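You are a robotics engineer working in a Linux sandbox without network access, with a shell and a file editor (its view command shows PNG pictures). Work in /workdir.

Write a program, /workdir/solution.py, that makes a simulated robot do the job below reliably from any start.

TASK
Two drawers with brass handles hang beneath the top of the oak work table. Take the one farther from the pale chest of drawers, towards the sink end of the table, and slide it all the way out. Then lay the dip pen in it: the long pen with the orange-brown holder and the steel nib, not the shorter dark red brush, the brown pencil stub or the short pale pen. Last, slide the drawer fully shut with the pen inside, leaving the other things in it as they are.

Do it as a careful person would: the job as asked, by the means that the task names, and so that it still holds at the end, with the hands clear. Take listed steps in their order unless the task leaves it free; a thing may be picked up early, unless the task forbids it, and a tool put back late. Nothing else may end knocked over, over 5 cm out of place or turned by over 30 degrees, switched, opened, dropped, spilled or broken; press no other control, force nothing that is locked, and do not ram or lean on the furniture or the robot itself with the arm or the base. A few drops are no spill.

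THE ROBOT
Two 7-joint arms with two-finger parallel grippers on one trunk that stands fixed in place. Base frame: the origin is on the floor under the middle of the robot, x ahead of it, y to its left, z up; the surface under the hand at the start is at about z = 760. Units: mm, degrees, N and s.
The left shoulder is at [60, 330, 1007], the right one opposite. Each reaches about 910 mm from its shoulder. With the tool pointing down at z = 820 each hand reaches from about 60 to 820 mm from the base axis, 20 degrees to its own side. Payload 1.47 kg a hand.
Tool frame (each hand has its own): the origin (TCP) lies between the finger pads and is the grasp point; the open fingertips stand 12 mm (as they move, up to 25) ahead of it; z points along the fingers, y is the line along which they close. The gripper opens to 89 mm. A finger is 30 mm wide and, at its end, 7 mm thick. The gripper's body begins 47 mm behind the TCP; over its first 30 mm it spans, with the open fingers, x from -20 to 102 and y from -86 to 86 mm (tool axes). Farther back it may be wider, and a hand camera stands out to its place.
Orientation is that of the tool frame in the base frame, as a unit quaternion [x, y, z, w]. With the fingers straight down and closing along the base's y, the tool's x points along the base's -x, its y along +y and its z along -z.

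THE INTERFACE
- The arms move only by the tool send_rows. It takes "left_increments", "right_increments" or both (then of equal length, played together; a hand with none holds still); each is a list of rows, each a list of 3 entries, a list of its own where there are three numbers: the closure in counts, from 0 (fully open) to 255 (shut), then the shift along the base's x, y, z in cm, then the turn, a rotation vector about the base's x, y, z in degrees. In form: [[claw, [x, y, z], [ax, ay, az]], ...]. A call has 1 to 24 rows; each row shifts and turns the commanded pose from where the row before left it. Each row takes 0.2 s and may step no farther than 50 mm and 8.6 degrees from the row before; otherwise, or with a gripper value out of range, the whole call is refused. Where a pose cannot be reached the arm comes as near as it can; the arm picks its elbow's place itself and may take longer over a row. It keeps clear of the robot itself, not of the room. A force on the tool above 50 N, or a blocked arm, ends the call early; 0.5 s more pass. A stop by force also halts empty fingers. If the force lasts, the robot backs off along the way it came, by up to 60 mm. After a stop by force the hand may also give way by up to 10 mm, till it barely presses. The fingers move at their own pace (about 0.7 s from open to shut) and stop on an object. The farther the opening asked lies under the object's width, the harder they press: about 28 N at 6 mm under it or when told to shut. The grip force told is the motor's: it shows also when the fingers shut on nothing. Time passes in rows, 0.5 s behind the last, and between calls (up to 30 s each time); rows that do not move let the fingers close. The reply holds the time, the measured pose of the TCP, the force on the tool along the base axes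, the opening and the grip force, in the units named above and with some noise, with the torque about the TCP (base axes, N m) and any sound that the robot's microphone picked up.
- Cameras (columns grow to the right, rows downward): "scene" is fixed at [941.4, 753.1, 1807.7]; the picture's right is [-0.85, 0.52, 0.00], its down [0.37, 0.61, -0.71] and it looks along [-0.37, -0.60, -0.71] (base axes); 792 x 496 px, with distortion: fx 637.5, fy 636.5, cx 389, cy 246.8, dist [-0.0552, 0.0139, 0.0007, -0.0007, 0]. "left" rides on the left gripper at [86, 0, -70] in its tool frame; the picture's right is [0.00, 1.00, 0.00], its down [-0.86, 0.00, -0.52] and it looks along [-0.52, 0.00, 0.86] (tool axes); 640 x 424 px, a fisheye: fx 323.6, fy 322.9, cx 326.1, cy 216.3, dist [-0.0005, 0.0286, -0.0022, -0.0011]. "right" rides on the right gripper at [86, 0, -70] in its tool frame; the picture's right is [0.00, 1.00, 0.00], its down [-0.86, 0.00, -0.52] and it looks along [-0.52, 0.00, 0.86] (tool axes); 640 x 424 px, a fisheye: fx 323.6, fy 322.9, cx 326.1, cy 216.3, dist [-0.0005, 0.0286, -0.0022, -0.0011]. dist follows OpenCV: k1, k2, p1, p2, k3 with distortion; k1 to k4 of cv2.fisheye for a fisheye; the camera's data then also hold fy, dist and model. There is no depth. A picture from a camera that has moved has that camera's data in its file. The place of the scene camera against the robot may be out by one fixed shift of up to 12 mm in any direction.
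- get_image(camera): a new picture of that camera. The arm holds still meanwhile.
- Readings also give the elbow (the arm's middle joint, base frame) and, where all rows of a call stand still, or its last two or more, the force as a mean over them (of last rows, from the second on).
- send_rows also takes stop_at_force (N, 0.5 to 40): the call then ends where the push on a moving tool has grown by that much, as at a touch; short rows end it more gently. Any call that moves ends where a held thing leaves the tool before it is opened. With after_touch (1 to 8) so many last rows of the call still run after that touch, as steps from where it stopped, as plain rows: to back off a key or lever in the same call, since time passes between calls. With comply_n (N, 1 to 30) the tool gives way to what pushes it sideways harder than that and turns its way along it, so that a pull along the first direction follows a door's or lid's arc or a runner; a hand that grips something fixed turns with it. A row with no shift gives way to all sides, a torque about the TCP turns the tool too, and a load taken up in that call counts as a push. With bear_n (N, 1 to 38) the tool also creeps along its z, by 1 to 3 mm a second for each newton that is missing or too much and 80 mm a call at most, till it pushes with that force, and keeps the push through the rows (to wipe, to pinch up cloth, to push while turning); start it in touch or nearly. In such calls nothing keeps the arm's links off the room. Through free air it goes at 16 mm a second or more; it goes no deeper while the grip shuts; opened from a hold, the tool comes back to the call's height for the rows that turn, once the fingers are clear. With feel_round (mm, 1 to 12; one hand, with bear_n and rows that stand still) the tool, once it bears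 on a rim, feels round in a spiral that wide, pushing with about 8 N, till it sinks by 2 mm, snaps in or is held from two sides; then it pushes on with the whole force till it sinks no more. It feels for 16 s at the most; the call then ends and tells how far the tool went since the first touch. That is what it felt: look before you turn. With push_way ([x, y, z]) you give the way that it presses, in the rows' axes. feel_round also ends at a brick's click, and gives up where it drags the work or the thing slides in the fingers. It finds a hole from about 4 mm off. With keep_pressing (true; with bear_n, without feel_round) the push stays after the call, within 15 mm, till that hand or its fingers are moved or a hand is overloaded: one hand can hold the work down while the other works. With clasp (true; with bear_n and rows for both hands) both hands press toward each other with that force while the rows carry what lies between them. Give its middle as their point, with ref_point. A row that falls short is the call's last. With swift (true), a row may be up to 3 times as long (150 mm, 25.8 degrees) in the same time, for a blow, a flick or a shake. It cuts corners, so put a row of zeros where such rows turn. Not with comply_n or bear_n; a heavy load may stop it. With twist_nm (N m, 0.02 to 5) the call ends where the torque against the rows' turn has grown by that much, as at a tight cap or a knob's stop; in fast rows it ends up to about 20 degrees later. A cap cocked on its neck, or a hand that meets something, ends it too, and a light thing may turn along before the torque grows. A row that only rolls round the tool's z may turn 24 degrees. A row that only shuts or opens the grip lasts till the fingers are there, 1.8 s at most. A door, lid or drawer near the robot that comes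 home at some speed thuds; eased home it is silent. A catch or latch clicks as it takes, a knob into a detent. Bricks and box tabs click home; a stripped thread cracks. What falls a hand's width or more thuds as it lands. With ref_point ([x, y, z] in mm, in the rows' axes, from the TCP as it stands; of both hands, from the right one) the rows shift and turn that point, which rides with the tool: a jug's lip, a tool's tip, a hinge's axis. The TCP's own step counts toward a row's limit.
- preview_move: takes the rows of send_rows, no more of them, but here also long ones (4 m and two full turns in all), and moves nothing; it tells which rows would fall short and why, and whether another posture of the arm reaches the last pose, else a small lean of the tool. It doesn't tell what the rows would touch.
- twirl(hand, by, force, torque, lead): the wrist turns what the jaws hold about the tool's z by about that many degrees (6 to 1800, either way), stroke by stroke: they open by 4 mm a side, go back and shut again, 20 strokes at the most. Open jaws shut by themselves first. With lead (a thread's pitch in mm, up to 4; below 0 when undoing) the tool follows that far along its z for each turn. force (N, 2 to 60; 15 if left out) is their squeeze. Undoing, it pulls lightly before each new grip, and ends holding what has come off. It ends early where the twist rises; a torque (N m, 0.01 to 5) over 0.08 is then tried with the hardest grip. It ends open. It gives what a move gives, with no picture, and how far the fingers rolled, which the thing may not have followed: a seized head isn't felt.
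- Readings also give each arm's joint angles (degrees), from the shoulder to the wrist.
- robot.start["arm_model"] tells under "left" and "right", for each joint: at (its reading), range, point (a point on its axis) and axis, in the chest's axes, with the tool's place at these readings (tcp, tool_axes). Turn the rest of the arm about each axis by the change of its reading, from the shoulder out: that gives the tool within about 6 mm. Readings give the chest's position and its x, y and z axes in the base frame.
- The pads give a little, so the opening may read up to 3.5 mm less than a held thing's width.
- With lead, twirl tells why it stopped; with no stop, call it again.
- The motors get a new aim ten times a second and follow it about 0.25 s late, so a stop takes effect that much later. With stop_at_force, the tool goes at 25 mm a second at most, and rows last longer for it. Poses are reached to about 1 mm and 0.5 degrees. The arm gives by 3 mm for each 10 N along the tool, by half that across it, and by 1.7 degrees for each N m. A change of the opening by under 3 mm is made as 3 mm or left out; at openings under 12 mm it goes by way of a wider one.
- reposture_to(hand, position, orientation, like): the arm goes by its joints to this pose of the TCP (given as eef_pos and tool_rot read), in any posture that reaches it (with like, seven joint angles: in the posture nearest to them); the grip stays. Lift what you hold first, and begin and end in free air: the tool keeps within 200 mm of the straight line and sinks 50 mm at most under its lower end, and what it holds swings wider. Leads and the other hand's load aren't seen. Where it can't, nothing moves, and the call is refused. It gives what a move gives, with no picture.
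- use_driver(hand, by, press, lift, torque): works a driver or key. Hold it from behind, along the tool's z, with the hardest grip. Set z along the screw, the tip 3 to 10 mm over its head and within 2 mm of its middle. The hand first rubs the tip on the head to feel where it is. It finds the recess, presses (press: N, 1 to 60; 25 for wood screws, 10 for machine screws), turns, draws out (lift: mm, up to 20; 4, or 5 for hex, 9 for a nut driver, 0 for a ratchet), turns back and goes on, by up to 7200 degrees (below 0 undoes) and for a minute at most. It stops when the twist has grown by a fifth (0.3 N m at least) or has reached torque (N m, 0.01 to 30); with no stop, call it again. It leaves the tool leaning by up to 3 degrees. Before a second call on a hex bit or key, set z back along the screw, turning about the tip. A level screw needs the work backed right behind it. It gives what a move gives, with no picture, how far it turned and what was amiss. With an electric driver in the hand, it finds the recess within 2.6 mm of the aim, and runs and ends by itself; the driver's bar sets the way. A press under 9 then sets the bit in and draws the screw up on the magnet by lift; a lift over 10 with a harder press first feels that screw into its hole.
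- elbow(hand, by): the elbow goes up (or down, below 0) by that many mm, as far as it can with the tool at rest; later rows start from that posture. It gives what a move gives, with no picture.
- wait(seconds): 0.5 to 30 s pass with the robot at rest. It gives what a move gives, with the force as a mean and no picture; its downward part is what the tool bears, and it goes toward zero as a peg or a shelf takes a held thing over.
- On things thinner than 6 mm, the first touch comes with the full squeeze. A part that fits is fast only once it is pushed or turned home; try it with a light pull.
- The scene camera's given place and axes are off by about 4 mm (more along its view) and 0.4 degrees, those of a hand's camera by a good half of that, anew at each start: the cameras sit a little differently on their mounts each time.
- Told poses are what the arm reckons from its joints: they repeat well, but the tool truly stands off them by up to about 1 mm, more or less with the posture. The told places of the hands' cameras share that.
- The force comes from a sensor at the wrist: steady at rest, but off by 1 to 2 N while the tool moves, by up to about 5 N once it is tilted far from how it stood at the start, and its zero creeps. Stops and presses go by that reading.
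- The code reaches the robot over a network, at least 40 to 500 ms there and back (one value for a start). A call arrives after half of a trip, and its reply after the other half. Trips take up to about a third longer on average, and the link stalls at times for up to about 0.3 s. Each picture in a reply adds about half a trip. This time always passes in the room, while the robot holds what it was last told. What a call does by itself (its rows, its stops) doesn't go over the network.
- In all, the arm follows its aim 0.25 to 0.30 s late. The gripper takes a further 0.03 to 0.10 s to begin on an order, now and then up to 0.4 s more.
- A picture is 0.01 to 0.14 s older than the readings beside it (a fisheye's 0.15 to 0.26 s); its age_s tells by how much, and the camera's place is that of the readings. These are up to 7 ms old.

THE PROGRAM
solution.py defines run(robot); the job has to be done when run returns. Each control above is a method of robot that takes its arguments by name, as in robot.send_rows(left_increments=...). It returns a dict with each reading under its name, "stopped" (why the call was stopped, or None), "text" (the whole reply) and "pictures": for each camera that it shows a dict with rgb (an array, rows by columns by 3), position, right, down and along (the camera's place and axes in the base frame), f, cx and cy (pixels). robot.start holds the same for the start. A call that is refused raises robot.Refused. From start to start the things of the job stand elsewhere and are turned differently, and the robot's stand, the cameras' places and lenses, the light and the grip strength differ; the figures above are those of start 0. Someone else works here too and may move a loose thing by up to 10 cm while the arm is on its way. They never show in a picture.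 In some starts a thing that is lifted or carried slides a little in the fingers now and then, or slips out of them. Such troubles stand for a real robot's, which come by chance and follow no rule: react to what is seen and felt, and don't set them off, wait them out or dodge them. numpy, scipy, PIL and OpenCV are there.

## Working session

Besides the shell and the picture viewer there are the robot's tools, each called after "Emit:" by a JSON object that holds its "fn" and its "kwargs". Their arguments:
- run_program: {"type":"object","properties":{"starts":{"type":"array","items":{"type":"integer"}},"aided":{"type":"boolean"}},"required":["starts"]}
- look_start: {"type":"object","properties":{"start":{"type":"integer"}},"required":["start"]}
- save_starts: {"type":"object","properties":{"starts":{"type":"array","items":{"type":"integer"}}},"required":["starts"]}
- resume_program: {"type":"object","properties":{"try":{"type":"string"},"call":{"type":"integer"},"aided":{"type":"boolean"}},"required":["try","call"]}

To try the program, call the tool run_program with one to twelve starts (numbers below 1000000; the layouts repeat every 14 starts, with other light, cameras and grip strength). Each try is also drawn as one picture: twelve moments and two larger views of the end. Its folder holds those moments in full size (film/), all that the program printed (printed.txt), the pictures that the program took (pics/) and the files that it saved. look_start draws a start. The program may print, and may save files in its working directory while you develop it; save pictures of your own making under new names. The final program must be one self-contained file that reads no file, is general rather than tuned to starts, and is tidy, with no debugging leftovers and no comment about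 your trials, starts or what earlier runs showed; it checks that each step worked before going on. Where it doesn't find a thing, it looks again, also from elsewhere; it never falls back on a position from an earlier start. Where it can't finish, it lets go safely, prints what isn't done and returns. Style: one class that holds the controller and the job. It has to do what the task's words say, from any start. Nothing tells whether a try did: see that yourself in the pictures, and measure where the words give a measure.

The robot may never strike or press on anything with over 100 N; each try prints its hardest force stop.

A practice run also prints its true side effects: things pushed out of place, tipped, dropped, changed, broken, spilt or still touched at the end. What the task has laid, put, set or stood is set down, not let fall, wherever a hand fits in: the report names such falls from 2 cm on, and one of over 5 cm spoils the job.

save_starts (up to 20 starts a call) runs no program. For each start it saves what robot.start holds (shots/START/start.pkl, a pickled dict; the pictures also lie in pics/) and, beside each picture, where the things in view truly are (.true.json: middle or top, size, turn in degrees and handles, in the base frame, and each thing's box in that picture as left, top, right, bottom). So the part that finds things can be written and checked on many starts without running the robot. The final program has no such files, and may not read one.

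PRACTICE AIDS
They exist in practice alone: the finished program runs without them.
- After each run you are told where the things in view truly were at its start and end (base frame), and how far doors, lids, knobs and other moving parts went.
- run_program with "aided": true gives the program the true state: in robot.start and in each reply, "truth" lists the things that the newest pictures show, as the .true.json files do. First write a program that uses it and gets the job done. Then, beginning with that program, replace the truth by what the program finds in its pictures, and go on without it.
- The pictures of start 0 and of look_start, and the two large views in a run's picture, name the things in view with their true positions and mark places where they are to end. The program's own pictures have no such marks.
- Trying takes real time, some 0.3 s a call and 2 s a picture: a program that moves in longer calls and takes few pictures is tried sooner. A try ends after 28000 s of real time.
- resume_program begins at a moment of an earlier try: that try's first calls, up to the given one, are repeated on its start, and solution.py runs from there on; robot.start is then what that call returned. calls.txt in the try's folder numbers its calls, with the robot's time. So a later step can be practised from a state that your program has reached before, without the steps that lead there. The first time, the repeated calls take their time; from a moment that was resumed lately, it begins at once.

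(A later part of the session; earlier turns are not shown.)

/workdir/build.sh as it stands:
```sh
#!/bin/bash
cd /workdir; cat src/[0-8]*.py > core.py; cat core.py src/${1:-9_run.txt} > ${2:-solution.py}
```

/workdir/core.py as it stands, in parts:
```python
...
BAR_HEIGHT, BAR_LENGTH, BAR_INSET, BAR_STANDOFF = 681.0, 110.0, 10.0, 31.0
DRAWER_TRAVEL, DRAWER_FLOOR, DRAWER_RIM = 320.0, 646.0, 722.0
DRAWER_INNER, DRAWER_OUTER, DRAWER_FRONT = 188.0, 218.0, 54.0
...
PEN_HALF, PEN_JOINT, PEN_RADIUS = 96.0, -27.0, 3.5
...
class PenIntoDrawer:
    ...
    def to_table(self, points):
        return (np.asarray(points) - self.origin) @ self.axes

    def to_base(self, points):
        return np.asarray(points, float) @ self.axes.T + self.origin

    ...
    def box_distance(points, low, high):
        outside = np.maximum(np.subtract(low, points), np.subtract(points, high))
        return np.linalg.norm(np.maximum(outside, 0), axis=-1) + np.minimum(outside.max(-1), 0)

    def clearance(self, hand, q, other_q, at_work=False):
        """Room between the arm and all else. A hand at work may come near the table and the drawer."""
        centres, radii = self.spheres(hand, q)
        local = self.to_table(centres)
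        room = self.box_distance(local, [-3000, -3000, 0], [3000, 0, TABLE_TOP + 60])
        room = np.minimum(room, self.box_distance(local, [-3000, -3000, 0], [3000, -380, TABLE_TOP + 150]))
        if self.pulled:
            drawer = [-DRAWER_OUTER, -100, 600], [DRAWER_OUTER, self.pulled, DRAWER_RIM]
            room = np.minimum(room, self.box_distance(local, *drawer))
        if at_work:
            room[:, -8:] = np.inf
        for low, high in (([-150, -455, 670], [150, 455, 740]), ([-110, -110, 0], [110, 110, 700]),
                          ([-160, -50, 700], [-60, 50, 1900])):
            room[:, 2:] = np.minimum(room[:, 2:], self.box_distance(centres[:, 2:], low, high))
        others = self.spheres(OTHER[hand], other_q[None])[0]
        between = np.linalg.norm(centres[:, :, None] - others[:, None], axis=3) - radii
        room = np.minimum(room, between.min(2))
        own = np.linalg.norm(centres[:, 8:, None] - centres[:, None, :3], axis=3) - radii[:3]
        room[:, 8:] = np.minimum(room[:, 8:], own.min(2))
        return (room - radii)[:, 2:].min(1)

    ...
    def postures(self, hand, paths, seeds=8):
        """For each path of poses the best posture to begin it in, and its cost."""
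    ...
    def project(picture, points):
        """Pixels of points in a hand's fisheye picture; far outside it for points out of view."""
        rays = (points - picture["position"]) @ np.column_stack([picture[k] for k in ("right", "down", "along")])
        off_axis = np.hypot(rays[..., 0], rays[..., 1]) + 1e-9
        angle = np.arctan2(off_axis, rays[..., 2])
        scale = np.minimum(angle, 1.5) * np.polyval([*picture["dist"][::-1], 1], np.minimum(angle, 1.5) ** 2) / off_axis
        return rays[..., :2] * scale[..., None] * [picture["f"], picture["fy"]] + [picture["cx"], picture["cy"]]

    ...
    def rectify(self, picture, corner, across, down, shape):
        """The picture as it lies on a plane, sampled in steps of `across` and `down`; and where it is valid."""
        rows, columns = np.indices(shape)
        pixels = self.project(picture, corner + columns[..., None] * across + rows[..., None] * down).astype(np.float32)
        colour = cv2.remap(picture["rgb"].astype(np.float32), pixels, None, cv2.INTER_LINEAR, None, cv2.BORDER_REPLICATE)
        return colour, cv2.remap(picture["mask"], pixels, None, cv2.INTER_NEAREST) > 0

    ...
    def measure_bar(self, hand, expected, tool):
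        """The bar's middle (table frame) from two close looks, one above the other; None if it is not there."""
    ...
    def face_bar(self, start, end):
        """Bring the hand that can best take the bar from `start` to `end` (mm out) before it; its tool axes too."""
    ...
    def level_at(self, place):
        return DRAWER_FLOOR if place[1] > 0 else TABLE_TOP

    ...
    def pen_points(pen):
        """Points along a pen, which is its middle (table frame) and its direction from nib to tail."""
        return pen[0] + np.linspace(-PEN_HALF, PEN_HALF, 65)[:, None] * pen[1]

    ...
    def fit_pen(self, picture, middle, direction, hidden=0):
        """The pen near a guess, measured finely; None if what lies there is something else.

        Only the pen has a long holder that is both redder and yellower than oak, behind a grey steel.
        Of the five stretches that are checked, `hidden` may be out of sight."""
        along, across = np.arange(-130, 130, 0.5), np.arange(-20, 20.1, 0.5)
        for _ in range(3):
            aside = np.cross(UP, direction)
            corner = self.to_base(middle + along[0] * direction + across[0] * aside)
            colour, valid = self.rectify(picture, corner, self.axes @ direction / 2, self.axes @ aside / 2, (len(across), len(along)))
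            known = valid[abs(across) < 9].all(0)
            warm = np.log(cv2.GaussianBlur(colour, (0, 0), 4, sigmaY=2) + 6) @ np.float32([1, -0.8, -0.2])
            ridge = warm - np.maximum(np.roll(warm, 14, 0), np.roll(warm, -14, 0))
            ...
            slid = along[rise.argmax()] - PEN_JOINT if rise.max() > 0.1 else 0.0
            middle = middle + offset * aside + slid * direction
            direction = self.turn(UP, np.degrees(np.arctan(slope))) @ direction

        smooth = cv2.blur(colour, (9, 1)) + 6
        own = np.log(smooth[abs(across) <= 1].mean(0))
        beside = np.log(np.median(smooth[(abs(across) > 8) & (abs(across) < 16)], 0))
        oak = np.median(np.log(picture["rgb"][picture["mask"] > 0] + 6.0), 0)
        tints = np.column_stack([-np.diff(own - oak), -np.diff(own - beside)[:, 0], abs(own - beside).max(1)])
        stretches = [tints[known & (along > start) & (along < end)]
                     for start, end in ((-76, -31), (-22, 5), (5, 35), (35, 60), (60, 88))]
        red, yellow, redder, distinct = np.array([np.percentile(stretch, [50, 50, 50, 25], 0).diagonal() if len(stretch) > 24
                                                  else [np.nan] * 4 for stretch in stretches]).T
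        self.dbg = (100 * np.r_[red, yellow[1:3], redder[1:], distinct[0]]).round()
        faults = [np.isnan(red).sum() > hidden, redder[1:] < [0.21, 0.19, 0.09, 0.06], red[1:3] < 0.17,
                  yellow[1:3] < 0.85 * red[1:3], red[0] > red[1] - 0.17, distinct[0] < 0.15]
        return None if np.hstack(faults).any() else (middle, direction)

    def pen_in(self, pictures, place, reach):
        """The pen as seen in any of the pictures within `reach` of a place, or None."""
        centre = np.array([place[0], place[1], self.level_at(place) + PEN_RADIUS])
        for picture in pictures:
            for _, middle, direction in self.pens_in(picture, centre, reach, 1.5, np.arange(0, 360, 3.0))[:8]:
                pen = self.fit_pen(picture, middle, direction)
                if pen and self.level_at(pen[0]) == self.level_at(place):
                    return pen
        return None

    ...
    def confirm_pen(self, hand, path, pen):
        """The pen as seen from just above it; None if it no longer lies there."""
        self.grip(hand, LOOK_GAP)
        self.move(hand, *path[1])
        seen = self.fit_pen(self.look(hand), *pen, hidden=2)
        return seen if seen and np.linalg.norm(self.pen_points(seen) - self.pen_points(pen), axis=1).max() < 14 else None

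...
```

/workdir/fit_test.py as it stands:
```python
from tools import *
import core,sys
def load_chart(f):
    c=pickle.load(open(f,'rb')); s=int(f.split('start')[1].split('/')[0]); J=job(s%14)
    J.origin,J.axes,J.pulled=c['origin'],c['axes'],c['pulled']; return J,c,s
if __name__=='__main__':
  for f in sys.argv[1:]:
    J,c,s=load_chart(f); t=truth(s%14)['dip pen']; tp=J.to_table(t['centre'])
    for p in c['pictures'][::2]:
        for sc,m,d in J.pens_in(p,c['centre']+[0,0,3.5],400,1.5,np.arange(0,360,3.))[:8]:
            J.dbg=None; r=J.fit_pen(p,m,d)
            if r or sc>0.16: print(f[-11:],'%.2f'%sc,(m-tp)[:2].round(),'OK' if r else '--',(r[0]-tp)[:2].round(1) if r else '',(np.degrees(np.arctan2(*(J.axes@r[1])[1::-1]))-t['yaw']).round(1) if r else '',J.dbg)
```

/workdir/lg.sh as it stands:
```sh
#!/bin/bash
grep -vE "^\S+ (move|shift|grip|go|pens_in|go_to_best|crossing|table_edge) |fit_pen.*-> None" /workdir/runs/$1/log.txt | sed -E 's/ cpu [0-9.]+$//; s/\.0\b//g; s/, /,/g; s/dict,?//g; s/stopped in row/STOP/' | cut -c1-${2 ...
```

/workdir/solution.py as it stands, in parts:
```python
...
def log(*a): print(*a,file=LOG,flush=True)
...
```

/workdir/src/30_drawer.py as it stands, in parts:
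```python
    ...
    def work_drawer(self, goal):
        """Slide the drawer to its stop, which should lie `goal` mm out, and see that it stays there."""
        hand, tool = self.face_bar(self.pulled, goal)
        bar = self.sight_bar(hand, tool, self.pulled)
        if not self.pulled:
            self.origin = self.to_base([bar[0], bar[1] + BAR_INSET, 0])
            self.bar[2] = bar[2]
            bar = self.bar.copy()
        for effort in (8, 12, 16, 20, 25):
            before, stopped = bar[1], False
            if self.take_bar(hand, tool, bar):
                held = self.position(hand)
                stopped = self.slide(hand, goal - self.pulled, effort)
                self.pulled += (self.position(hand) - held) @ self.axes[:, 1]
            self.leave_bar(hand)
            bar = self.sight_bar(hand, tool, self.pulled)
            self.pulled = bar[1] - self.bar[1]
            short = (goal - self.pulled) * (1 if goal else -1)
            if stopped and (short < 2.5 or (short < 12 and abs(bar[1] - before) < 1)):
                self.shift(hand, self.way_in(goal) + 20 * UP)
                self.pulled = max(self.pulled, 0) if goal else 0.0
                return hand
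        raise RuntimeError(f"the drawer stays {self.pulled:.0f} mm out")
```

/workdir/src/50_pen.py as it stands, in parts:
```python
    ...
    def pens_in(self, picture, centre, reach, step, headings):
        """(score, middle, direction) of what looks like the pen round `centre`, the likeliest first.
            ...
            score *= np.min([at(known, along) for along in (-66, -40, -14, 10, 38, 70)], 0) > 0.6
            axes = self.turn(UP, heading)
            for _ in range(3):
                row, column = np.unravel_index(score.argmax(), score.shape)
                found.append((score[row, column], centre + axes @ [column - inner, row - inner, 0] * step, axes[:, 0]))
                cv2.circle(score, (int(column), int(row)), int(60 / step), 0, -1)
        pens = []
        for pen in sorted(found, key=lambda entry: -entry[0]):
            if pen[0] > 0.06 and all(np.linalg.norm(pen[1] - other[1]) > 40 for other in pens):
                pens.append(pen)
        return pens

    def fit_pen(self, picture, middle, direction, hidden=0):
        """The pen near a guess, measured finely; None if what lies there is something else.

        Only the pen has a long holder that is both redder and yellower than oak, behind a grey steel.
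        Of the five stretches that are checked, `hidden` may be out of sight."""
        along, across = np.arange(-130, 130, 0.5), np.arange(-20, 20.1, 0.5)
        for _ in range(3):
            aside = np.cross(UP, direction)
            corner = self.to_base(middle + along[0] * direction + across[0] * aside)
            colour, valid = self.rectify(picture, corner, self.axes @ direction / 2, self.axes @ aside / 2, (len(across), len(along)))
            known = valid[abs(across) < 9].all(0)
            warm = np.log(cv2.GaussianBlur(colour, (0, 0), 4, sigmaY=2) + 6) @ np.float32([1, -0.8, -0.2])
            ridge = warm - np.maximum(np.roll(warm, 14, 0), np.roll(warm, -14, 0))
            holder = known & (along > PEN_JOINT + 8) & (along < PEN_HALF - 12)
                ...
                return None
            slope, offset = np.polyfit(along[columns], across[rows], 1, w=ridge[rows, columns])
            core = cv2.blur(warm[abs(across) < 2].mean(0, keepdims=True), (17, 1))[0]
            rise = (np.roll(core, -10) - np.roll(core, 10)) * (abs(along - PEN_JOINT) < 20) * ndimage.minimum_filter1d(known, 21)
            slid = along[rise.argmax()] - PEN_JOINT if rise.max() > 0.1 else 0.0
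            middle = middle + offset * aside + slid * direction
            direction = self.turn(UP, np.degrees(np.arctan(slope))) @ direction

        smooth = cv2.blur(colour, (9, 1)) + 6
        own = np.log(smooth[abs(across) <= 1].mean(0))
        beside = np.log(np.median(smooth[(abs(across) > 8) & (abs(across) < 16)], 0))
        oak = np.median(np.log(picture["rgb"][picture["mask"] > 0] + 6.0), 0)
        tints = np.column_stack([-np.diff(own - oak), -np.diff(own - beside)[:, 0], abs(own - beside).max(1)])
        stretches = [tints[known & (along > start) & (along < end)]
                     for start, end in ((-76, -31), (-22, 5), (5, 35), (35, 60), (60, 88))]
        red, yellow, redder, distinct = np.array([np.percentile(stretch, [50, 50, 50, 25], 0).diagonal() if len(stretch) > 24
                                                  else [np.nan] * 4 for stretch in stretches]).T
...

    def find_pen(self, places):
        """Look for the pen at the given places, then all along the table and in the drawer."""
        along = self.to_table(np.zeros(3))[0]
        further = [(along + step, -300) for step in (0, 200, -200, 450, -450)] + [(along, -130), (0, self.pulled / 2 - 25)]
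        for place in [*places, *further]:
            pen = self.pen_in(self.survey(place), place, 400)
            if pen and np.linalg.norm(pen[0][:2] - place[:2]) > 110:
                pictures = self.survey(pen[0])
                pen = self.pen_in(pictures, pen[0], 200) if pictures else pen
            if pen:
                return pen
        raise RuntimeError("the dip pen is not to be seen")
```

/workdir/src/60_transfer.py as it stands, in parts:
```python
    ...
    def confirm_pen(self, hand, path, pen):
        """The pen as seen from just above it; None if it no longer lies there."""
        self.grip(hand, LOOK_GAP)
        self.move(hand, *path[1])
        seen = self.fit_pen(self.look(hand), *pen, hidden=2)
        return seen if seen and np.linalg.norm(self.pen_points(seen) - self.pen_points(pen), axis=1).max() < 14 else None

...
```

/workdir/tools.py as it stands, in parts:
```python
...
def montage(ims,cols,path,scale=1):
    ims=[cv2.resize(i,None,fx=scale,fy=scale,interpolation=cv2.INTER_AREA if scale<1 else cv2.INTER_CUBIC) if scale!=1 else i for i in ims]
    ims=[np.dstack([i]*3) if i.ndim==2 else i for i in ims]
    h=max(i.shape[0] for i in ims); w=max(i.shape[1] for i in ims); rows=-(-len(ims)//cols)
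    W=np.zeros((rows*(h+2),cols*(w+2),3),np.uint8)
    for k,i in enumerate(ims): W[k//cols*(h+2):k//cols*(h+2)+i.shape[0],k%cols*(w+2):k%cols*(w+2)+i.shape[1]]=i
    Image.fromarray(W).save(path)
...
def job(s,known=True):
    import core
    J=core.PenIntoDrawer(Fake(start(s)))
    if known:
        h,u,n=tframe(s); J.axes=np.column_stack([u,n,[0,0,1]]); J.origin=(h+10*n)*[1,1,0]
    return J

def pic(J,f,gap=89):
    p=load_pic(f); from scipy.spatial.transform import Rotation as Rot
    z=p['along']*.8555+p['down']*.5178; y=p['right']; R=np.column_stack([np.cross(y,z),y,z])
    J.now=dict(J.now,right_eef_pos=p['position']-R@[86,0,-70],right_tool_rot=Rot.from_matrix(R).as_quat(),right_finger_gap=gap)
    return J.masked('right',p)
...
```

View /tmp/a.png

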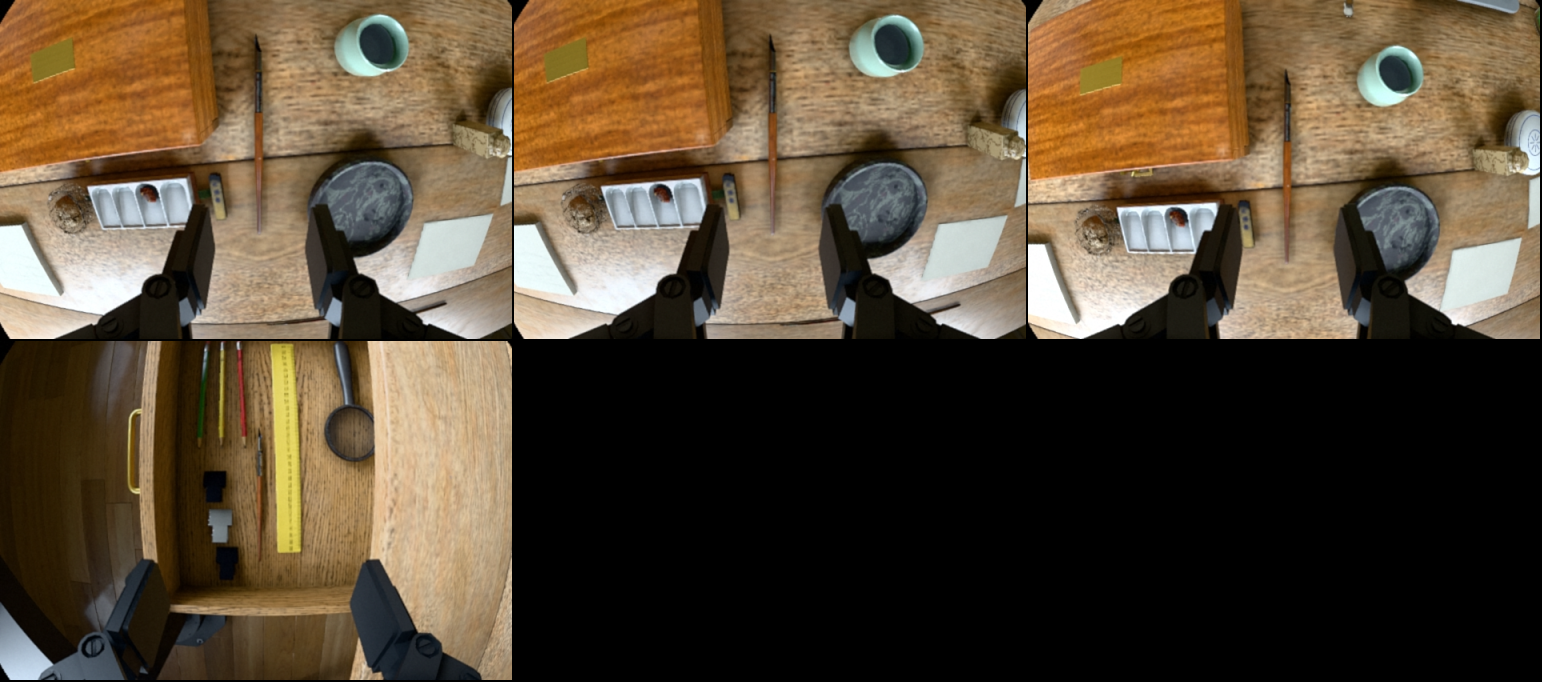

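```bash
cd /workdir && python3 - <<'E'
def sub(f,a,b):
    s=open(f).read(); assert s.count(a)==1,(f,a,s.count(a)); open(f,'w').write(s.replace(a,b))
f='src/50_pen.py'
s=open(f).read()
i=s.index('        tints = np.column_stack('); j=s.index('    def pen_in(')
s=s[:i]+'''        tints = np.column_stack([-np.diff(own - beside), -np.diff(own - oak)[:, 1], abs(own - beside).max(1)])
        stretches = [tints[known & (along > start) & (along < end)] for start, end in ((-76, -31), (-22, 5), (5, 35), (35, 65))]
        red, *yellow, distinct = np.array([np.percentile(stretch, [50, 50, 50, 25], 0).diagonal() if len(stretch) > 24
                                           else [np.nan] * 4 for stretch in stretches]).T
        yellow = np.maximum(*yellow)
        self.dbg = (100 * np.r_[red, yellow[1:3], distinct[0]]).round()
        faults = [np.isnan(red).sum() > hidden, red[1:] < [0.22, 0.14, 0.07], (yellow[1:3] < 0.9 * red[1:3]).all(),
                  red[0] > red[1] - 0.17, distinct[0] < 0.2]
        return None if np.hstack(faults).any() else (middle, direction)

'''+s[j:]
s=s.replace('Of the five stretches','Of the four stretches')
open(f,'w').write(s)
sub('src/60_transfer.py','hidden=2','hidden=1')
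f='src/10_control.py'
sub(f,'''        if self.pulled:
            drawer = [-DRAWER_OUTER, -100, 600], [DRAWER_OUTER, self.pulled, DRAWER_RIM]
            room = np.minimum(room, self.box_distance(local, *drawer))
        if at_work:
            room[:, -8:] = np.inf
''','''        if self.pulled:
            drawer = self.box_distance(local, [-DRAWER_OUTER, -100, 600], [DRAWER_OUTER, self.pulled, DRAWER_RIM])
            at_handle = at_work & (local[:, -9, 1] - local[:, -1, 1] > 180)
            room = np.where(at_handle[:, None], room, np.minimum(room, drawer))
        if at_work:
            room[:, -8:] = np.inf
''')
sub(f,'''A hand at work may come near the table and the drawer."""''','''A hand at work may come near the table and the drawer;
        one that points at the table takes the drawer along."""''')
E
./build.sh 9_log.txt; cat > /tmp/t.py <<'E'
import sys; sys.path.insert(0,'/workdir')
from tools import *
import core
for s in range(14):
  out=[]
  for a,b in ((0,320.),(320.,0)):
    J=job(s); J.pulled=a; keep={}
    def gg(ch): keep['ch']=ch; return None
    J.go_to_best=gg
    try: J.face_bar(a,b)
    except RuntimeError: pass
    for h in core.HANDS:
        ch=[c for c in keep['ch'] if c[0]==h]; q,cost=J.postures(h,[c[1] for c in ch]); cost=cost+[c[2] for c in ch]
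        out.append('%s %d ok best %.1f %s'%(h[0],np.isfinite(cost).sum(),cost.min(),(J.axes.T@ch[cost.argmin()][1][0][1])[0,2].round(2)))
  print(s,' | '.join(out))
E
python3 /tmp/t.py
```

```text
0 l 18 ok best 1.6 0.0 | r 0 ok best inf -0.34 | l 19 ok best 1.2 0.0 | r 0 ok best inf -0.34
1 l 18 ok best 1.6 0.0 | r 0 ok best inf -0.34 | l 19 ok best 1.2 0.0 | r 0 ok best inf -0.34
2 l 18 ok best 1.6 0.0 | r 0 ok best inf -0.34 | l 19 ok best 1.2 0.0 | r 0 ok best inf -0.34
3 l 10 ok best 3.5 -0.17 | r 0 ok best inf -0.34 | l 11 ok best 3.5 -0.17 | r 0 ok best inf -0.34
4 l 18 ok best 1.6 0.0 | r 0 ok best inf -0.34 | l 19 ok best 1.1 0.0 | r 0 ok best inf -0.34
5 l 11 ok best 2.9 -0.17 | r 0 ok best inf -0.34 | l 12 ok best 2.8 -0.17 | r 0 ok best inf -0.34
6 l 18 ok best 1.8 0.0 | r 0 ok best inf -0.34 | l 16 ok best 1.3 0.0 | r 0 ok best inf -0.34
7 l 10 ok best 3.4 -0.17 | r 0 ok best inf -0.34 | l 11 ok best 3.3 -0.17 | r 0 ok best inf -0.34
8 l 0 ok best inf -0.34 | r 6 ok best 2.9 0.17 | l 0 ok best inf -0.34 | r 6 ok best 3.4 0.17
9 l 18 ok best 1.7 0.0 | r 0 ok best inf -0.34 | l 19 ok best 1.2 0.0 | r 0 ok best inf -0.34
10 l 18 ok best 1.6 0.0 | r 0 ok best inf -0.34 | l 19 ok best 1.2 0.0 | r 0 ok best inf -0.34
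11 l 15 ok best 1.8 0.0 | r 0 ok best inf -0.34 | l 17 ok best 1.6 0.0 | r 0 ok best inf -0.34
12 l 15 ok best 2.1 0.0 | r 0 ok best inf -0.34 | l 15 ok best 2.0 0.0 | r 0 ok best inf -0.34
13 l 15 ok best 2.1 0.0 | r 0 ok best inf -0.34 | l 15 ok best 1.9 0.0 | r 0 ok best inf -0.34
```

Emit:
{"fn": "run_program", "kwargs": {"starts": [8,3]}}

```text
start 8: the program ran to its end; ended at 544 s after 236 calls; force stops 0; side effects: none; picture: runs/008_start8/film.png
truly, at the start (base frame, mm): pen drawer middle [550.0, -732.0, 665.0], slid to 0.0 (shut 0.0, open 320.0); dip pen middle [234.0, -771.0, 764.0], turned -101.0 degrees; watercolour block middle [485.0, -832.0, 765.0], turned -177.0 degrees
truly, at the end (base frame, mm): pen drawer middle [550.0, -412.0, 665.0], slid to 320.0 (shut 0.0, open 320.0); dip pen middle [234.0, -771.0, 764.0], turned -101.0 degrees; pen drawer inside top [550.0, -395.0, 646.0], turned 180.0 degrees; colour box lid middle [196.0, -1066.0, 832.0], turned to -0.0 degrees (shut 0.0, open 100.0); brass hook middle [188.0, -989.0, 812.0], turned to -0.0 degrees (shut 0.0, open 80.0); brass drawer pull middle [197.0, -985.0, 779.0], turned to 0.0 degrees (shut 0.0, open 85.0); mahogany colour box middle [196.0, -1064.0, 789.0], turned 180.0 degrees; gamboge lump middle [170.0, -936.0, 776.0], turned 180.0 degrees; colour box drawer middle [196.0, -1048.0, 771.0], slid to 0.0 (shut 0.0, open 110.0); slant palette middle [182.0, -926.0, 772.0], turned 180.0 degrees; wooden cover middle [180.0, -925.0, 763.0], turned 180.0 degrees; natural sponge middle [275.0, -925.0, 779.0]; left ribbon tab middle [245.0, -931.0, 765.0], turned to -0.0 degrees (shut 0.0, open 50.0); right ribbon tab middle [116.0, -928.0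, 763.0], turned to -1.0 degrees (shut 0.0, open 50.0); cut glass dish middle [277.0, -925.0, 774.0], turned 180.0 degrees; gilt ink stick middle [103.0, -924.0, 764.0], turned 180.0 degrees
truly, parts that move: pen drawer slides from 0 (shut) to 320 (open) mm: 0 at the start, 0 to 320 on the way, 320 at the end; bulldog clip jaw turns from 0 (shut) to 32 (open) degrees: -0 at the start, -0 to -0 on the way, -0 at the end; bulldog clip jaw turns from 0 (shut) to 32 (open) degrees: -0 at the start, -0 to -0 on the way, -0 at the end; bulldog clip jaw turns from 0 (shut) to 32 (open) degrees: -0 at the start, -0 to -0 on the way, -0 at the end; brass hook turns from 0 (shut) to 80 (open) degrees: -0 at the start, -0 to -0 on the way, -0 at the end; brass drawer pull turns from 0 (shut) to 85 (open) degrees: 0 at the start, 0 to 0 on the way, 0 at the end; supply drawer slides from 0 (shut) to 320 (open) mm: 0 at the start, 0 to 0 on the way, 0 at the end; colour box lid turns from 0 (shut) to 100 (open) degrees: -0 at the start, -0 to -0 on the way, -0 at the end
Not done: laying the pen in it, shutting the drawer (no hand gets the pen into the drawer).

start 3: the program ran to its end; ended at 369 s after 185 calls; force stops 0; side effects: none; picture: runs/008_start3/film.png
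truly, at the start (base frame, mm): pen drawer middle [836.0, -341.0, 665.0], slid to 0.0 (shut 0.0, open 320.0); dip pen middle [641.0, -665.0, 764.0], turned -172.0 degrees; brown pencil stub middle [400.0, -682.0, 762.0], turned -135.0 degrees
truly, at the end (base frame, mm): pen drawer middle [836.0, -341.0, 665.0], slid to -0.0 (shut 0.0, open 320.0); brown pencil stub middle [400.0, -682.0, 762.0], turned -135.0 degrees; fine red brush middle [442.0, -725.0, 761.0], turned -135.0 degrees; quill pen middle [308.0, -817.0, 763.0], turned -135.0 degrees
truly, parts that move: pen drawer slides from 0 (shut) to 320 (open) mm: 0 at the start, 0 to 320 on the way, -0 at the end; bulldog clip jaw turns from 0 (shut) to 32 (open) degrees: -0 at the start, -0 to -0 on the way, -0 at the end; bulldog clip jaw turns from 0 (shut) to 32 (open) degrees: -0 at the start, -0 to -0 on the way, -0 at the end; bulldog clip jaw turns from 0 (shut) to 32 (open) degrees: -0 at the start, -0 to -0 on the way, -0 at the end; right ribbon tab turns from 0 (shut) to 50 (open) degrees: -1 at the start, -1 to -1 on the way, -1 at the end; brass hook turns from 0 (shut) to 80 (open) degrees: -0 at the start, -0 to -0 on the way, -0 at the end; brass drawer pull turns from 0 (shut) to 85 (open) degrees: 0 at the start, 0 to 0 on the way, 0 at the end; colour box lid turns from 0 (shut) to 100 (open) degrees: -0 at the start, -0 to -0 on the way, -0 at the end
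Done: the pen lies in the shut drawer.
```

```bash
cd /workdir && ./lg.sh 008_start8 170 | head -16; grep go_to_best runs/008_start8/log.txt | head -12 | cut -c1-80; ./lg.sh 008_start3 170 | grep -vE "^\S+ chart"
```

```text
4.5 find_table ()  -> None ORIGIN [0.2,-495.1,-0] [-3.e-04  1.e+00  0.e+00] [0.2,-505.1,681] 0 
33.2 find_handle ()  -> None ORIGIN [547.9,-495,0] [-3.e-04  1.e+00  0.e+00] [547.9,-505,681] 0 
43.9 measure_bar (right,[0,-10,681],arr)  -> [-4.2,-17,683] [-25.4,59.6,673.2] [-0.2,0,-0.1] 46.1 [22,58,-6,116,-89,76,-96] 
51.6 take_bar (right,arr,[0,-10,683])  -> True [-2.7,-0.7,683] [-2.8,-0.5,0] 9.6 [18,58,-11,115,-96,72,-93] 
69.9 slide (right,320,8)  -> True [-2.4,319.5,682.7] [-1.7,-1,0] 9.6 [40,71,5,82,-69,97,-111] STOP 19 (right hand): the force on the tool change
77 measure_bar (right,[0,310.2,683],arr)  -> [-2.5,311.3,683] [-25,380.1,675.3] [-0.1,-0.4,0.2] 46.4 [45,75,7,73,-66,102,-115] 
79.3 work_drawer (320)  -> right ORIGIN [543.7,-502,0] [-3.e-04  1.e+00  0.e+00] [543.7,-512,683] 321.2541639398678 
94.1 chart ((),[0,135.6,646])  -> None 
119.2 chart ((),[-543.5,-300,760])  -> None 
119.2 fit_pen ([-343.3,-503.3,763.5],[-0.99,0.16,0])  -> ([-335.6,-502.2,763.5],[-0.99,0.13,0]) [ -1.  27.  19.  17. 117. 145.  29.] 
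153.5 chart ((),[-335.6,-502.2,760])  -> None 
153.5 fit_pen ([-350.6,-501.3,763.5],[-0.99,0.16,0])  -> ([-350.5,-500.4,763.5],[-0.99,0.14,0]) [ -3.  29.  22.  18. 122. 131.  23.] 
153.5 find_pen (())  -> ([-350.5,-500.4,763.5],[-0.99,0.14,0]) 
153.5 plan_transfer (([-350.5,-500.4,763.5],[-0.99,0.14,0]),())  -> None 
182.1 chart ((),[-350.5,-500.4,760])  -> None 
182.1 fit_pen ([-353.7,-501.4,763.5],[-0.99,0.16,0])  -> ([-353.5,-500.3,763.5],[-0.99,0.15,0]) [ -4.  30.  19.  16. 112. 132.  28.] 
23.0 go_to_best   -> (right,0.0)  cpu 4.0
30.1 go_to_best   -> (right,0.0)  cpu 1.9
38.4 go_to_best   -> (right,2.0)  cpu 2.3
85.2 go_to_best   -> (right,0.3)  cpu 2.0
111.6 go_to_best   -> (right,0.8)  cpu 0.6
146.3 go_to_best   -> (right,2.5)  cpu 0.6
153.5 go_to_best   -> None  cpu 0.0
175.2 go_to_best   -> (right,3.4)  cpu 1.9
182.1 go_to_best   -> None  cpu 0.0
206.8 go_to_best   -> (right,2.6)  cpu 1.7
215.3 go_to_best   -> None  cpu 0.0
240.8 go_to_best   -> (right,2.8)  cpu 1.6
5.7 find_table ()  -> None ORIGIN [419.5,-417.1,-0] [-0.7091  0.7051  0.    ] [426.6,-424.2,681] 0 
29.7 find_handle ()  -> None ORIGIN [680.1,-205.8,0] [-0.7091  0.7051  0.    ] [687.2,-212.9,681] 0 
50.6 measure_bar (right,[0,-10,681],arr)  -> [14.8,8.2,678.4] [0.3,63.9,672.7] [0,1,-1.4] 45.9 [30,69,12,89,-101,87,66] 
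59.7 take_bar (right,arr,[0,-10,678.4])  -> True [-0.1,-6.3,680.7] [0.1,0.7,0.9] 9.6 [27,71,9,83,-104,83,62] 
79.3 slide (right,320,8)  -> True [0.8,314,680.7] [0.6,1.4,-1.3] 9.2 [55,78,20,71,-83,107,63] STOP 21 (right hand): the force on the tool change
88.1 measure_bar (right,[0,310.3,678.4],arr)  -> [-3,309,678.4] [-0.4,384.2,670.6] [0.3,1.2,-1.5] 45.9 [64,85,21,57,-80,111,59] 
90.8 work_drawer (320)  -> right ORIGIN [677.6,-182.5,0] [-0.7091  0.7051  0.    ] [684.7,-189.6,678.4] 318.9826765801324 
133.4 fit_pen ([-364.2,-321.8,763.5],[-0.81,0.59,0])  -> ([-366.4,-320.5,763.5],[-0.79,0.61,0]) [-8. 41. 36. 26. 61. 48. 93.] 
133.4 find_pen (())  -> ([-366.4,-320.5,763.5],[-0.79,0.61,0]) 
158.1 plan_transfer (([-366.4,-320.5,763.5],[-0.79,0.61,0]),())  -> (right,([45,-0,21.5],[0,0,-1],[1,0,0]),([-60,139,649.5],[-1,-0,-0]),820) 
161.9 fit_pen ([-366.4,-320.5,763.5],[-0.79,0.61,0]) {'hidden': 1} -> ([-367.9,-319.2,763.5],[-0.8,0.6,0]) [11. 45. 40. 30. 92. 86. 78.] 
161.9 confirm_pen   -> ([-367.9,-319.2,763.5],[-0.8,0.6,0]) [-402,-292.9,899.7] [0.5,0.2,0.1] 45.9 [-4,45,-44,74,31,72,124] 
173.8 set_down (right,[600,-674.8,785])  -> 0.1 [-404.6,-292.4,785.1] [0,0.3,0.6] 22.1 [-6,53,-39,80,36,60,120] STOP 19 (right hand): the force on the tool change
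175.1 pick_up   -> True [-404.7,-292.3,785.1] [0.2,0,-0.1] 6.9 [-6,53,-39,80,36,60,120] 
183.3 carry   -> False [-89,-44.9,820.3] [0.4,0.2,-0.3] 0 [32,37,-32,97,24,53,125] STOP 13 (right hand): the held thing left the tool
203.5 fit_pen ([-59.1,-61.7,763.5],[-0.99,0.1,0])  -> ([-63.1,-61.4,763.5],[-1,0.1,0]) [ 0. 37. 36. 18. 46. 43. 97.] 
203.5 find_pen (([-89,-44.9,820.3]))  -> ([-63.1,-61.4,763.5],[-1,0.1,0]) 
226.5 plan_transfer (([-63.1,-61.4,763.5],[-1,0.1,0]),(45))  -> (right,([10,-0,21.5],[0,0,-1],[1,0,0]),([-60,139,649.5],[-1,-0,-0]),820) 
230.3 fit_pen ([-63.1,-61.4,763.5],[-1,0.1,0]) {'hidden': 1} -> ([-63.8,-63.3,763.5],[-0.99,0.1,0]) [  4.  40.  38.  30.  83.  60. 114.] 
230.3 confirm_pen   -> ([-63.8,-63.3,763.5],[-0.99,0.1,0]) [-72.8,-61.2,900.2] [0,0.1,-0.4] 45.5 [30,35,-34,85,21,66,133] 
241.8 set_down (right,[669.8,-278.7,785])  -> 0.1 [-73.5,-62.1,785.1] [-0.1,0.4,0.4] 21.4 [28,44,-30,90,25,53,130] STOP 18 (right hand): the force on the tool change
243 pick_up   -> True [-73.6,-62.2,785.1] [0,0.4,-0.1] 7.6 [28,44,-30,90,25,52,130] 
261.3 set_down (right,[529.7,-134.1,671])  -> 0 [-68.7,138.9,671] [0.6,0.4,0.2] 7.6 [44,42,-20,116,29,27,137] STOP 18 (right hand): the force on the tool change
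261.3 carry   -> True [-68.7,138.9,671] [0.6,0.4,0.2] 7.6 [44,42,-20,116,29,27,137] STOP 18 (right hand): the force on the tool change
270.3 fit_pen ([-60,133,649.5],[-1,0,0])  -> ([-57.5,132.7,649.5],[-1,0.01,0]) [-5. 30. 31. 34. 46. 58. 48.] 
270.3 lies_in_drawer (right,([-60,139,649.5],[-1,-0,-0]))  -> True [-69.6,139.1,910.2] [0.5,0.1,0] 88.4 [55,13,-34,113,8,56,151] 
294.3 measure_bar (left,[0,309,678.4],arr)  -> None [13.1,381.7,670.1] [0.5,-0.1,-0.1] 45.9 [-7,57,10,142,128,85,-109] 
300.1 measure_bar (left,[25,319,678.4],arr)  -> [0.8,319.7,683.1] [38.4,392,670.4] [0.3,-0.3,0.2] 45.9 [-9,56,7,141,124,84,-107] 
309.2 take_bar (left,arr,[0.8,319.7,683.1])  -> True [2,326.2,682.7] [0.5,-0.4,-4.3] 9.6 [-4,55,16,137,136,79,-106] 
328.1 slide (left,-319,8)  -> True [1.3,5.9,682.2] [1.1,-0.1,0] 9.6 [23,81,20,62,142,39,-83] STOP 17 (left hand): the force on the tool changed
337.6 measure_bar (left,[0,-11.3,678.4],arr)  -> [7.2,-1.2,682.8] [12.7,61.8,670.2] [0.1,-0.4,-0.1] 46.5 [17,74,20,80,143,49,-90] 
346.7 take_bar (left,arr,[7.2,-1.2,682.8])  -> True [8.6,6.1,682.1] [0.5,2.3,0.1] 9.6 [23,81,19,62,142,39,-82] 
348.2 slide (left,-8.8,12)  -> True [8.6,6.1,682.1] [0.3,1.2,-0.2] 9.6 [23,81,19,62,141,39,-82] STOP 4 (left hand): the force on the tool changed 
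357.3 measure_bar (left,[0,-1.2,678.4],arr)  -> [10.2,-0.7,682.8] [12.6,71.3,670.7] [0.1,-0.2,0] 46.5 [16,73,19,83,144,50,-91] 
360 work_drawer (0)  -> left ORIGIN [677.6,-182.5,0] [-0.7091  0.7051  0.    ] [684.7,-189.6,678.4] 0 
```

View /workdir/runs/008_start3/film.png

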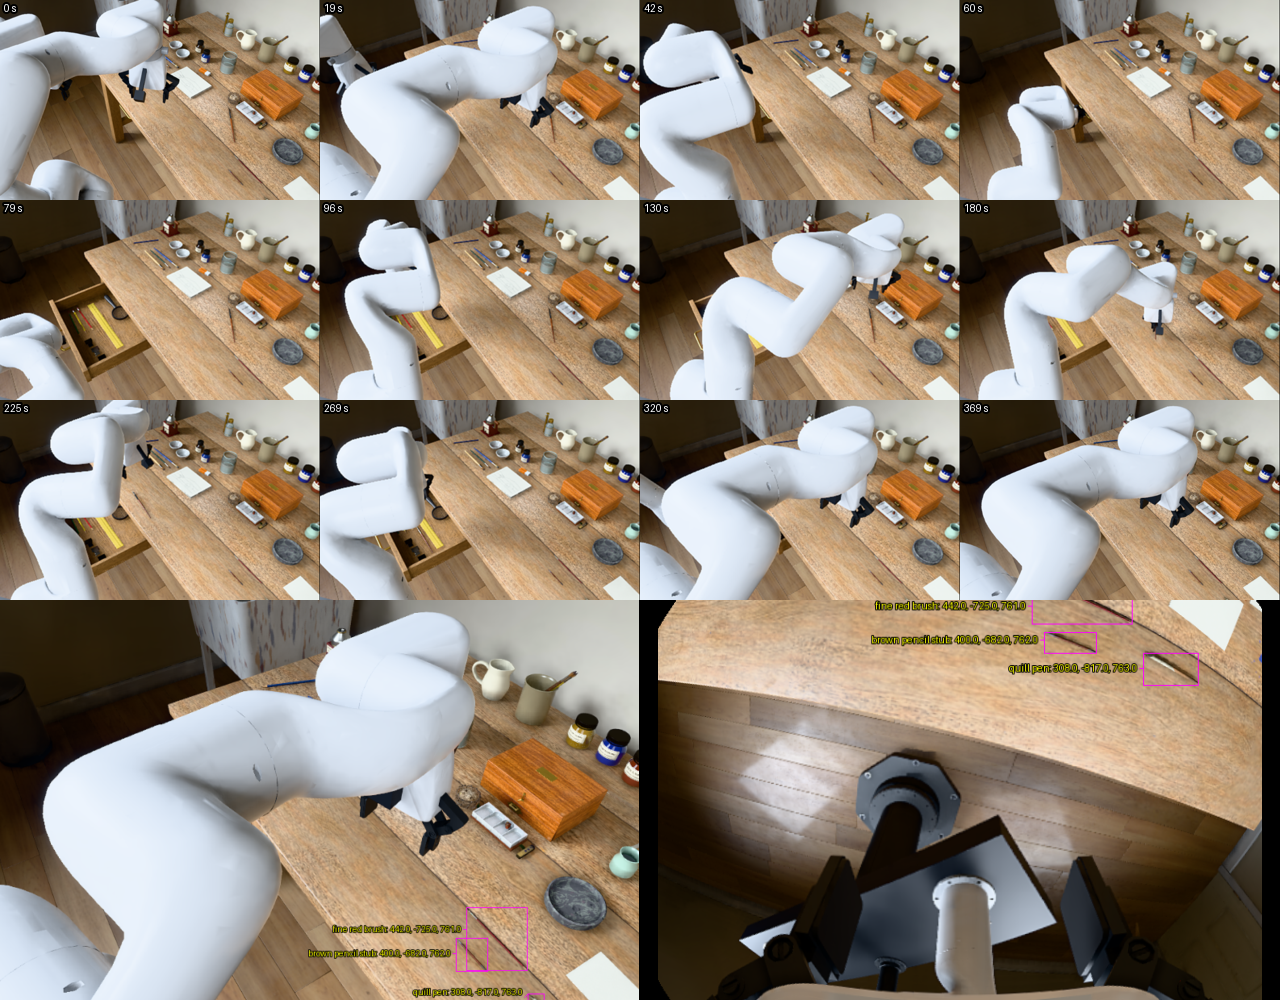

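```bash
cd /workdir && python3 - <<'E'
from fit_test import *
J,c,s=load_chart('runs/008_start8/chart2.pkl')
ims=[]
for p in c['pictures']:
    im=p['rgb'].copy(); im[p['mask']==0]//=2
    for q in J.pen_points((np.array([-335.6,-502.2,763.5]),np.array([-.99,.13,0])))[::8]: cv2.circle(im,tuple(J.project(p,J.to_base(q)).astype(int).tolist()),2,(0,255,255),-1)
    ims.append(im)
montage(ims,2,'/tmp/a.png',0.9)
E
python3 fit_test.py runs/008_start8/chart2.pkl
```

```text
/chart2.pkl 0.48 [-225.   47.] --   [ 1. 63. 63. 61. 30. 31. 29.]
/chart2.pkl 0.41 [-265.   47.] --   [ 1. 46. 60. 66. 27. 31. 26.]
/chart2.pkl 0.21 [-12. -63.] --   [-1. 36. 41. 41. 53. 59.  4.]
/chart2.pkl 0.42 [-229.   47.] --   [-4. 55. 55. 57. 39. 40. 65.]
/chart2.pkl 0.31 [-271.   47.] --   [ 2. 44. 55. 64. 37. 38. 24.]
/chart2.pkl 0.16 [-412.   77.] --   [ 14.  22.  17.   2. 118. 101. 172.]
/chart2.pkl 0.15 [ -34. -234.] OK [ -25.8 -233.3] 273.3 [ -1.  27.  19.  17. 117. 145.  29.]
```

View /tmp/a.png

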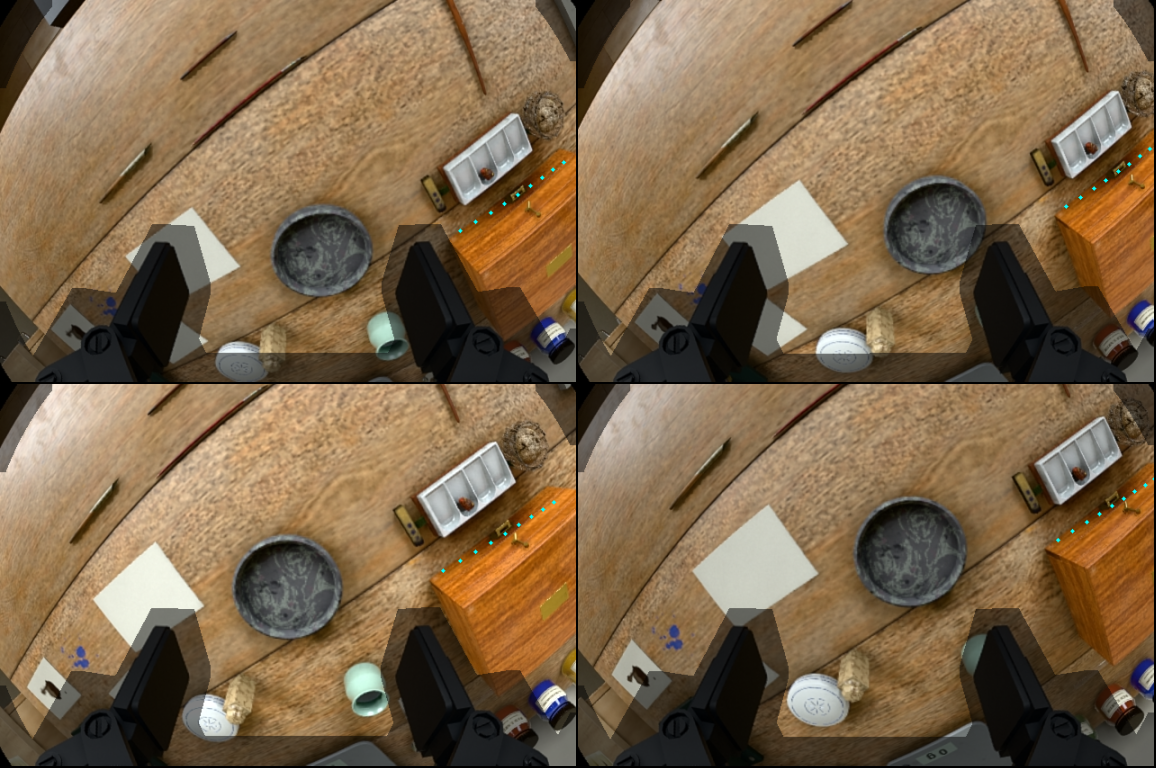

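```bash
cd /workdir && python3 - <<'E'
def sub(f,a,b):
    s=open(f).read(); assert s.count(a)==1,(f,a,s.count(a)); open(f,'w').write(s.replace(a,b))
f='src/50_pen.py'
s=open(f).read()
i=s.index('        smooth = cv2.blur(colour, (9, 1))'); j=s.index('    def find_pen(')
s=s[:i]+'''        return (middle, direction) if self.is_pen(picture, colour, known, along, across, hidden) else None

    def is_pen(self, picture, strip, known, along, across, hidden):
        """Only the pen has a long holder that is both redder and yellower than oak, behind a grey steel.

        Of the four stretches of the `strip` that are checked, `hidden` may be out of sight."""
        smooth = cv2.blur(strip, (9, 1)) + 6
        own = np.log(smooth[abs(across) <= 1].mean(0))
        sides = np.log([np.median(smooth[abs(across - side) < 4], 0) for side in (-11, 11)])
        oak = np.median(np.log(picture["rgb"][picture["mask"] > 0] + 6.0), 0)
        local, overall = -np.diff(own - sides).min(0), -np.diff(own - oak)
        local = (-np.diff(own - sides)).min(0)
        tints = np.column_stack([local[:, 0], overall[:, 0], np.maximum(local, overall)[:, 1], abs(own - sides).max(2).min(0)])
        stretches = [tints[known & (along > start) & (along < end)] for start, end in ((-76, -31), (-22, 5), (5, 35), (35, 65))]
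        redder, red, yellow, distinct = np.array([np.percentile(stretch, [50, 50, 50, 25], 0).diagonal() if len(stretch) > 24
                                                  else [np.nan] * 4 for stretch in stretches]).T
        self.dbg = (100 * np.r_[redder, red[:2], yellow[1:3], distinct[0]]).round()
        faults = [np.isnan(red).sum() > hidden, redder[1:] < [0.19, 0.12, 0.05], (yellow[1:3] < 0.95 * redder[1:3]).all(),
                  red[0] > red[1] - 0.17, distinct[0] < 0.17]
        return not np.hstack(faults).any()

    def apart(self, pen, other):
        return np.linalg.norm(self.pen_points(pen) - self.pen_points(other), axis=1).max()

    def pen_in(self, pictures, place, reach):
        """The pen within `reach` of a place, or None. Of several pictures two must show it at the same spot."""
        centre = np.array([place[0], place[1], self.level_at(place) + PEN_RADIUS])
        for picture in pictures:
            for _, middle, direction in self.pens_in(picture, centre, reach, 1.5, np.arange(0, 360, 3.0))[:8]:
                pen = self.fit_pen(picture, middle, direction)
                if pen and self.level_at(pen[0]) == self.level_at(place):
                    fits = [self.fit_pen(other, *pen, hidden=1) for other in pictures]
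                    if sum(self.apart(fit, pen) < 8 for fit in fits if fit) >= min(2, len(pictures)):
                        return pen
        return None

'''+s[j:]
s=s.replace('''        local, overall = -np.diff(own - sides).min(0), -np.diff(own - oak)
        local = (-np.diff(own - sides)).min(0)
''','''        local, overall = np.diff(sides - own).min(0), np.diff(oak - own)
''')
i=s.index('        """The pen near a guess'); j=s.index('        along, across = np.arange(-130')
s=s[:i]+'        """The pen near a guess, measured finely; None if what lies there is something else."""\n'+s[j:]
s=s.replace('along = self.to_table(np.zeros(3))[0]','along = self.to_table([130, 0, 0])[0]')
s=s.replace('if pen[0] > 0.06 and','if pen[0] > 0.1 and')
open(f,'w').write(s)
sub('src/60_transfer.py','np.linalg.norm(self.pen_points(seen) - self.pen_points(pen), axis=1).max() < 14','self.apart(seen, pen) < 14')
sub('src/30_drawer.py','''        if not self.pulled:
            self.origin = self.to_base([bar[0], bar[1] + BAR_INSET, 0])
            self.bar[2] = bar[2]
            bar = self.bar.copy()
''','''        error = bar - self.bar - [0, self.pulled, 0]
        if self.pulled and abs(error[1]) > 18:
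            self.pulled, error[1] = self.pulled + error[1], 0
        self.origin, self.bar[2] = self.to_base(error * [1, 1, 0]), bar[2]
        bar = self.bar + [0, self.pulled, 0]
''')
sub('src/30_drawer.py','(short < 12 and','(short < 18 and')
E
./build.sh 9_log.txt; sed -i 's/if r or sc>0.16/if r or sc>0.6/; s/\[::2\]/[::3]/' fit_test.py; python3 fit_test.py runs/008_start8/chart{2,3,4,5}.pkl runs/008_start3/chart{2,3}.pkl runs/007_start4/chart{2,3,4}.pkl runs/007_start5/chart{2,3}.pkl runs/006_start0/chart{2,3,4}.pkl 2>&1 | tail -30
```

```text
/chart2.pkl 0.38 [ 4. -8.] OK [ 1.5 -6.3] -0.2 [-9. 38. 34. 23. -7. 41. 61. 48. 88.]
/chart2.pkl 0.34 [ 1. -6.] OK [ 1.5 -7.2] 0.1 [-5. 39. 33. 17. -4. 41. 67. 53. 70.]
/chart3.pkl 0.31 [309. 253.] OK [304.8 252.9] 31.6 [-2. 35. 35. 18. -2. 38. 43. 39. 90.]
/chart3.pkl 0.45 [305. 255.] OK [305.4 253.4] 31.1 [-3. 35. 39. 32. -4. 39. 60. 56. 75.]
/chart2.pkl 0.44 [-1. -1.] OK [-0.8 -4.6] 0.2 [-24.  37.  33.  29. -12.  37.  59.  64.  29.]
/chart2.pkl 0.48 [ 0. -2.] OK [-1.  -2.5] 0.1 [-17.  43.  38.  36.  -7.  40.  98. 105.  28.]
/chart3.pkl 0.56 [-2.  0.] OK [-1.5 -3.5] -0.2 [-24.  37.  38.  32. -14.  35.  66.  83.  33.]
/chart3.pkl 0.46 [-0.  3.] OK [-1.2 -2.5] -0.2 [-19.  42.  36.  35.  -8.  38.  88.  84.  35.]
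/chart4.pkl 0.59 [-2. -2.] OK [-1.5 -3.5] -0.0 [-23.  42.  39.  35. -12.  38.  90. 107.  30.]
/chart4.pkl 0.45 [-0. 10.] OK [-1.4 -0.5] -0.0 [-15.  44.  38.  37.  -6.  38. 109.  92.  38.]
/chart2.pkl 0.43 [2. 0.] OK [ 1.8 -0.3] -0.5 [ 4. 33. 30. 27.  3. 35. 59. 47. 67.]
/chart2.pkl 0.38 [0. 0.] OK [-0.7  0.4] -0.0 [11. 42. 41. 32.  8. 42. 65. 75. 77.]
Traceback (most recent call last):
  File "/workdir/fit_test.py", line 8, in <module>
    J,c,s=load_chart(f); t=truth(s%14)['dip pen']; tp=J.to_table(t['centre'])
          ~~~~~~~~~~^^^
  File "/workdir/fit_test.py", line 4, in load_chart
    c=pickle.load(open(f,'rb')); s=int(f.split('start')[1].split('/')[0]); J=job(s%14)
                  ~~~~^^^^^^^^
FileNotFoundError: [Errno 2] No such file or directory: 'runs/007_start5/chart3.pkl'
```

```bash
cd /workdir && python3 - <<'E'
from tools import *
import core
from scipy.spatial.transform import Rotation as Rot
fs=sorted(glob.glob('runs/008_start3/pics/*left.png'))[-8:]
print([f[-12:] for f in fs])
J=job(3); J.origin=np.array([677.6,-182.5,0]); n=np.array([-0.7091,0.7051,0]); J.axes=np.column_stack([[n[1],-n[0],0],n,[0,0,1]])
ps=[pic(J,f,46) for f in fs[:2]]
it=iter(ps); J.move=lambda *a,**k:None; J.look=lambda h:next(it)
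b=J.bars_in
def bi(p,plane,*a): r=b(p,plane,*a); print(plane,np.round(r,1)); return r
J.bars_in=bi
print(J.measure_bar('left',np.array([0,309,678.4]),np.eye(3)))
ims=[p['rgb']//(2-p['mask'][...,None]) for p in ps]+[J.rectify(p,J.to_base([-130,317,678+55]),J.axes[:,0]*.5,-core.UP*.5,(220,520))[0].astype(np.uint8) for p in ps]
montage(ims,2,'/tmp/a.png',0.8)
E
```

```text
['169_left.png', '172_left.png', '175_left.png', '179_left.png', '194_left.png', '198_left.png', '209_left.png', '213_left.png']
[  0.         319.33931184 678.4       ] [[ -3.  319.3 682.3]]
[  0.         319.33931184 678.4       ] [[  9.5 319.3 683.9]]
None
```

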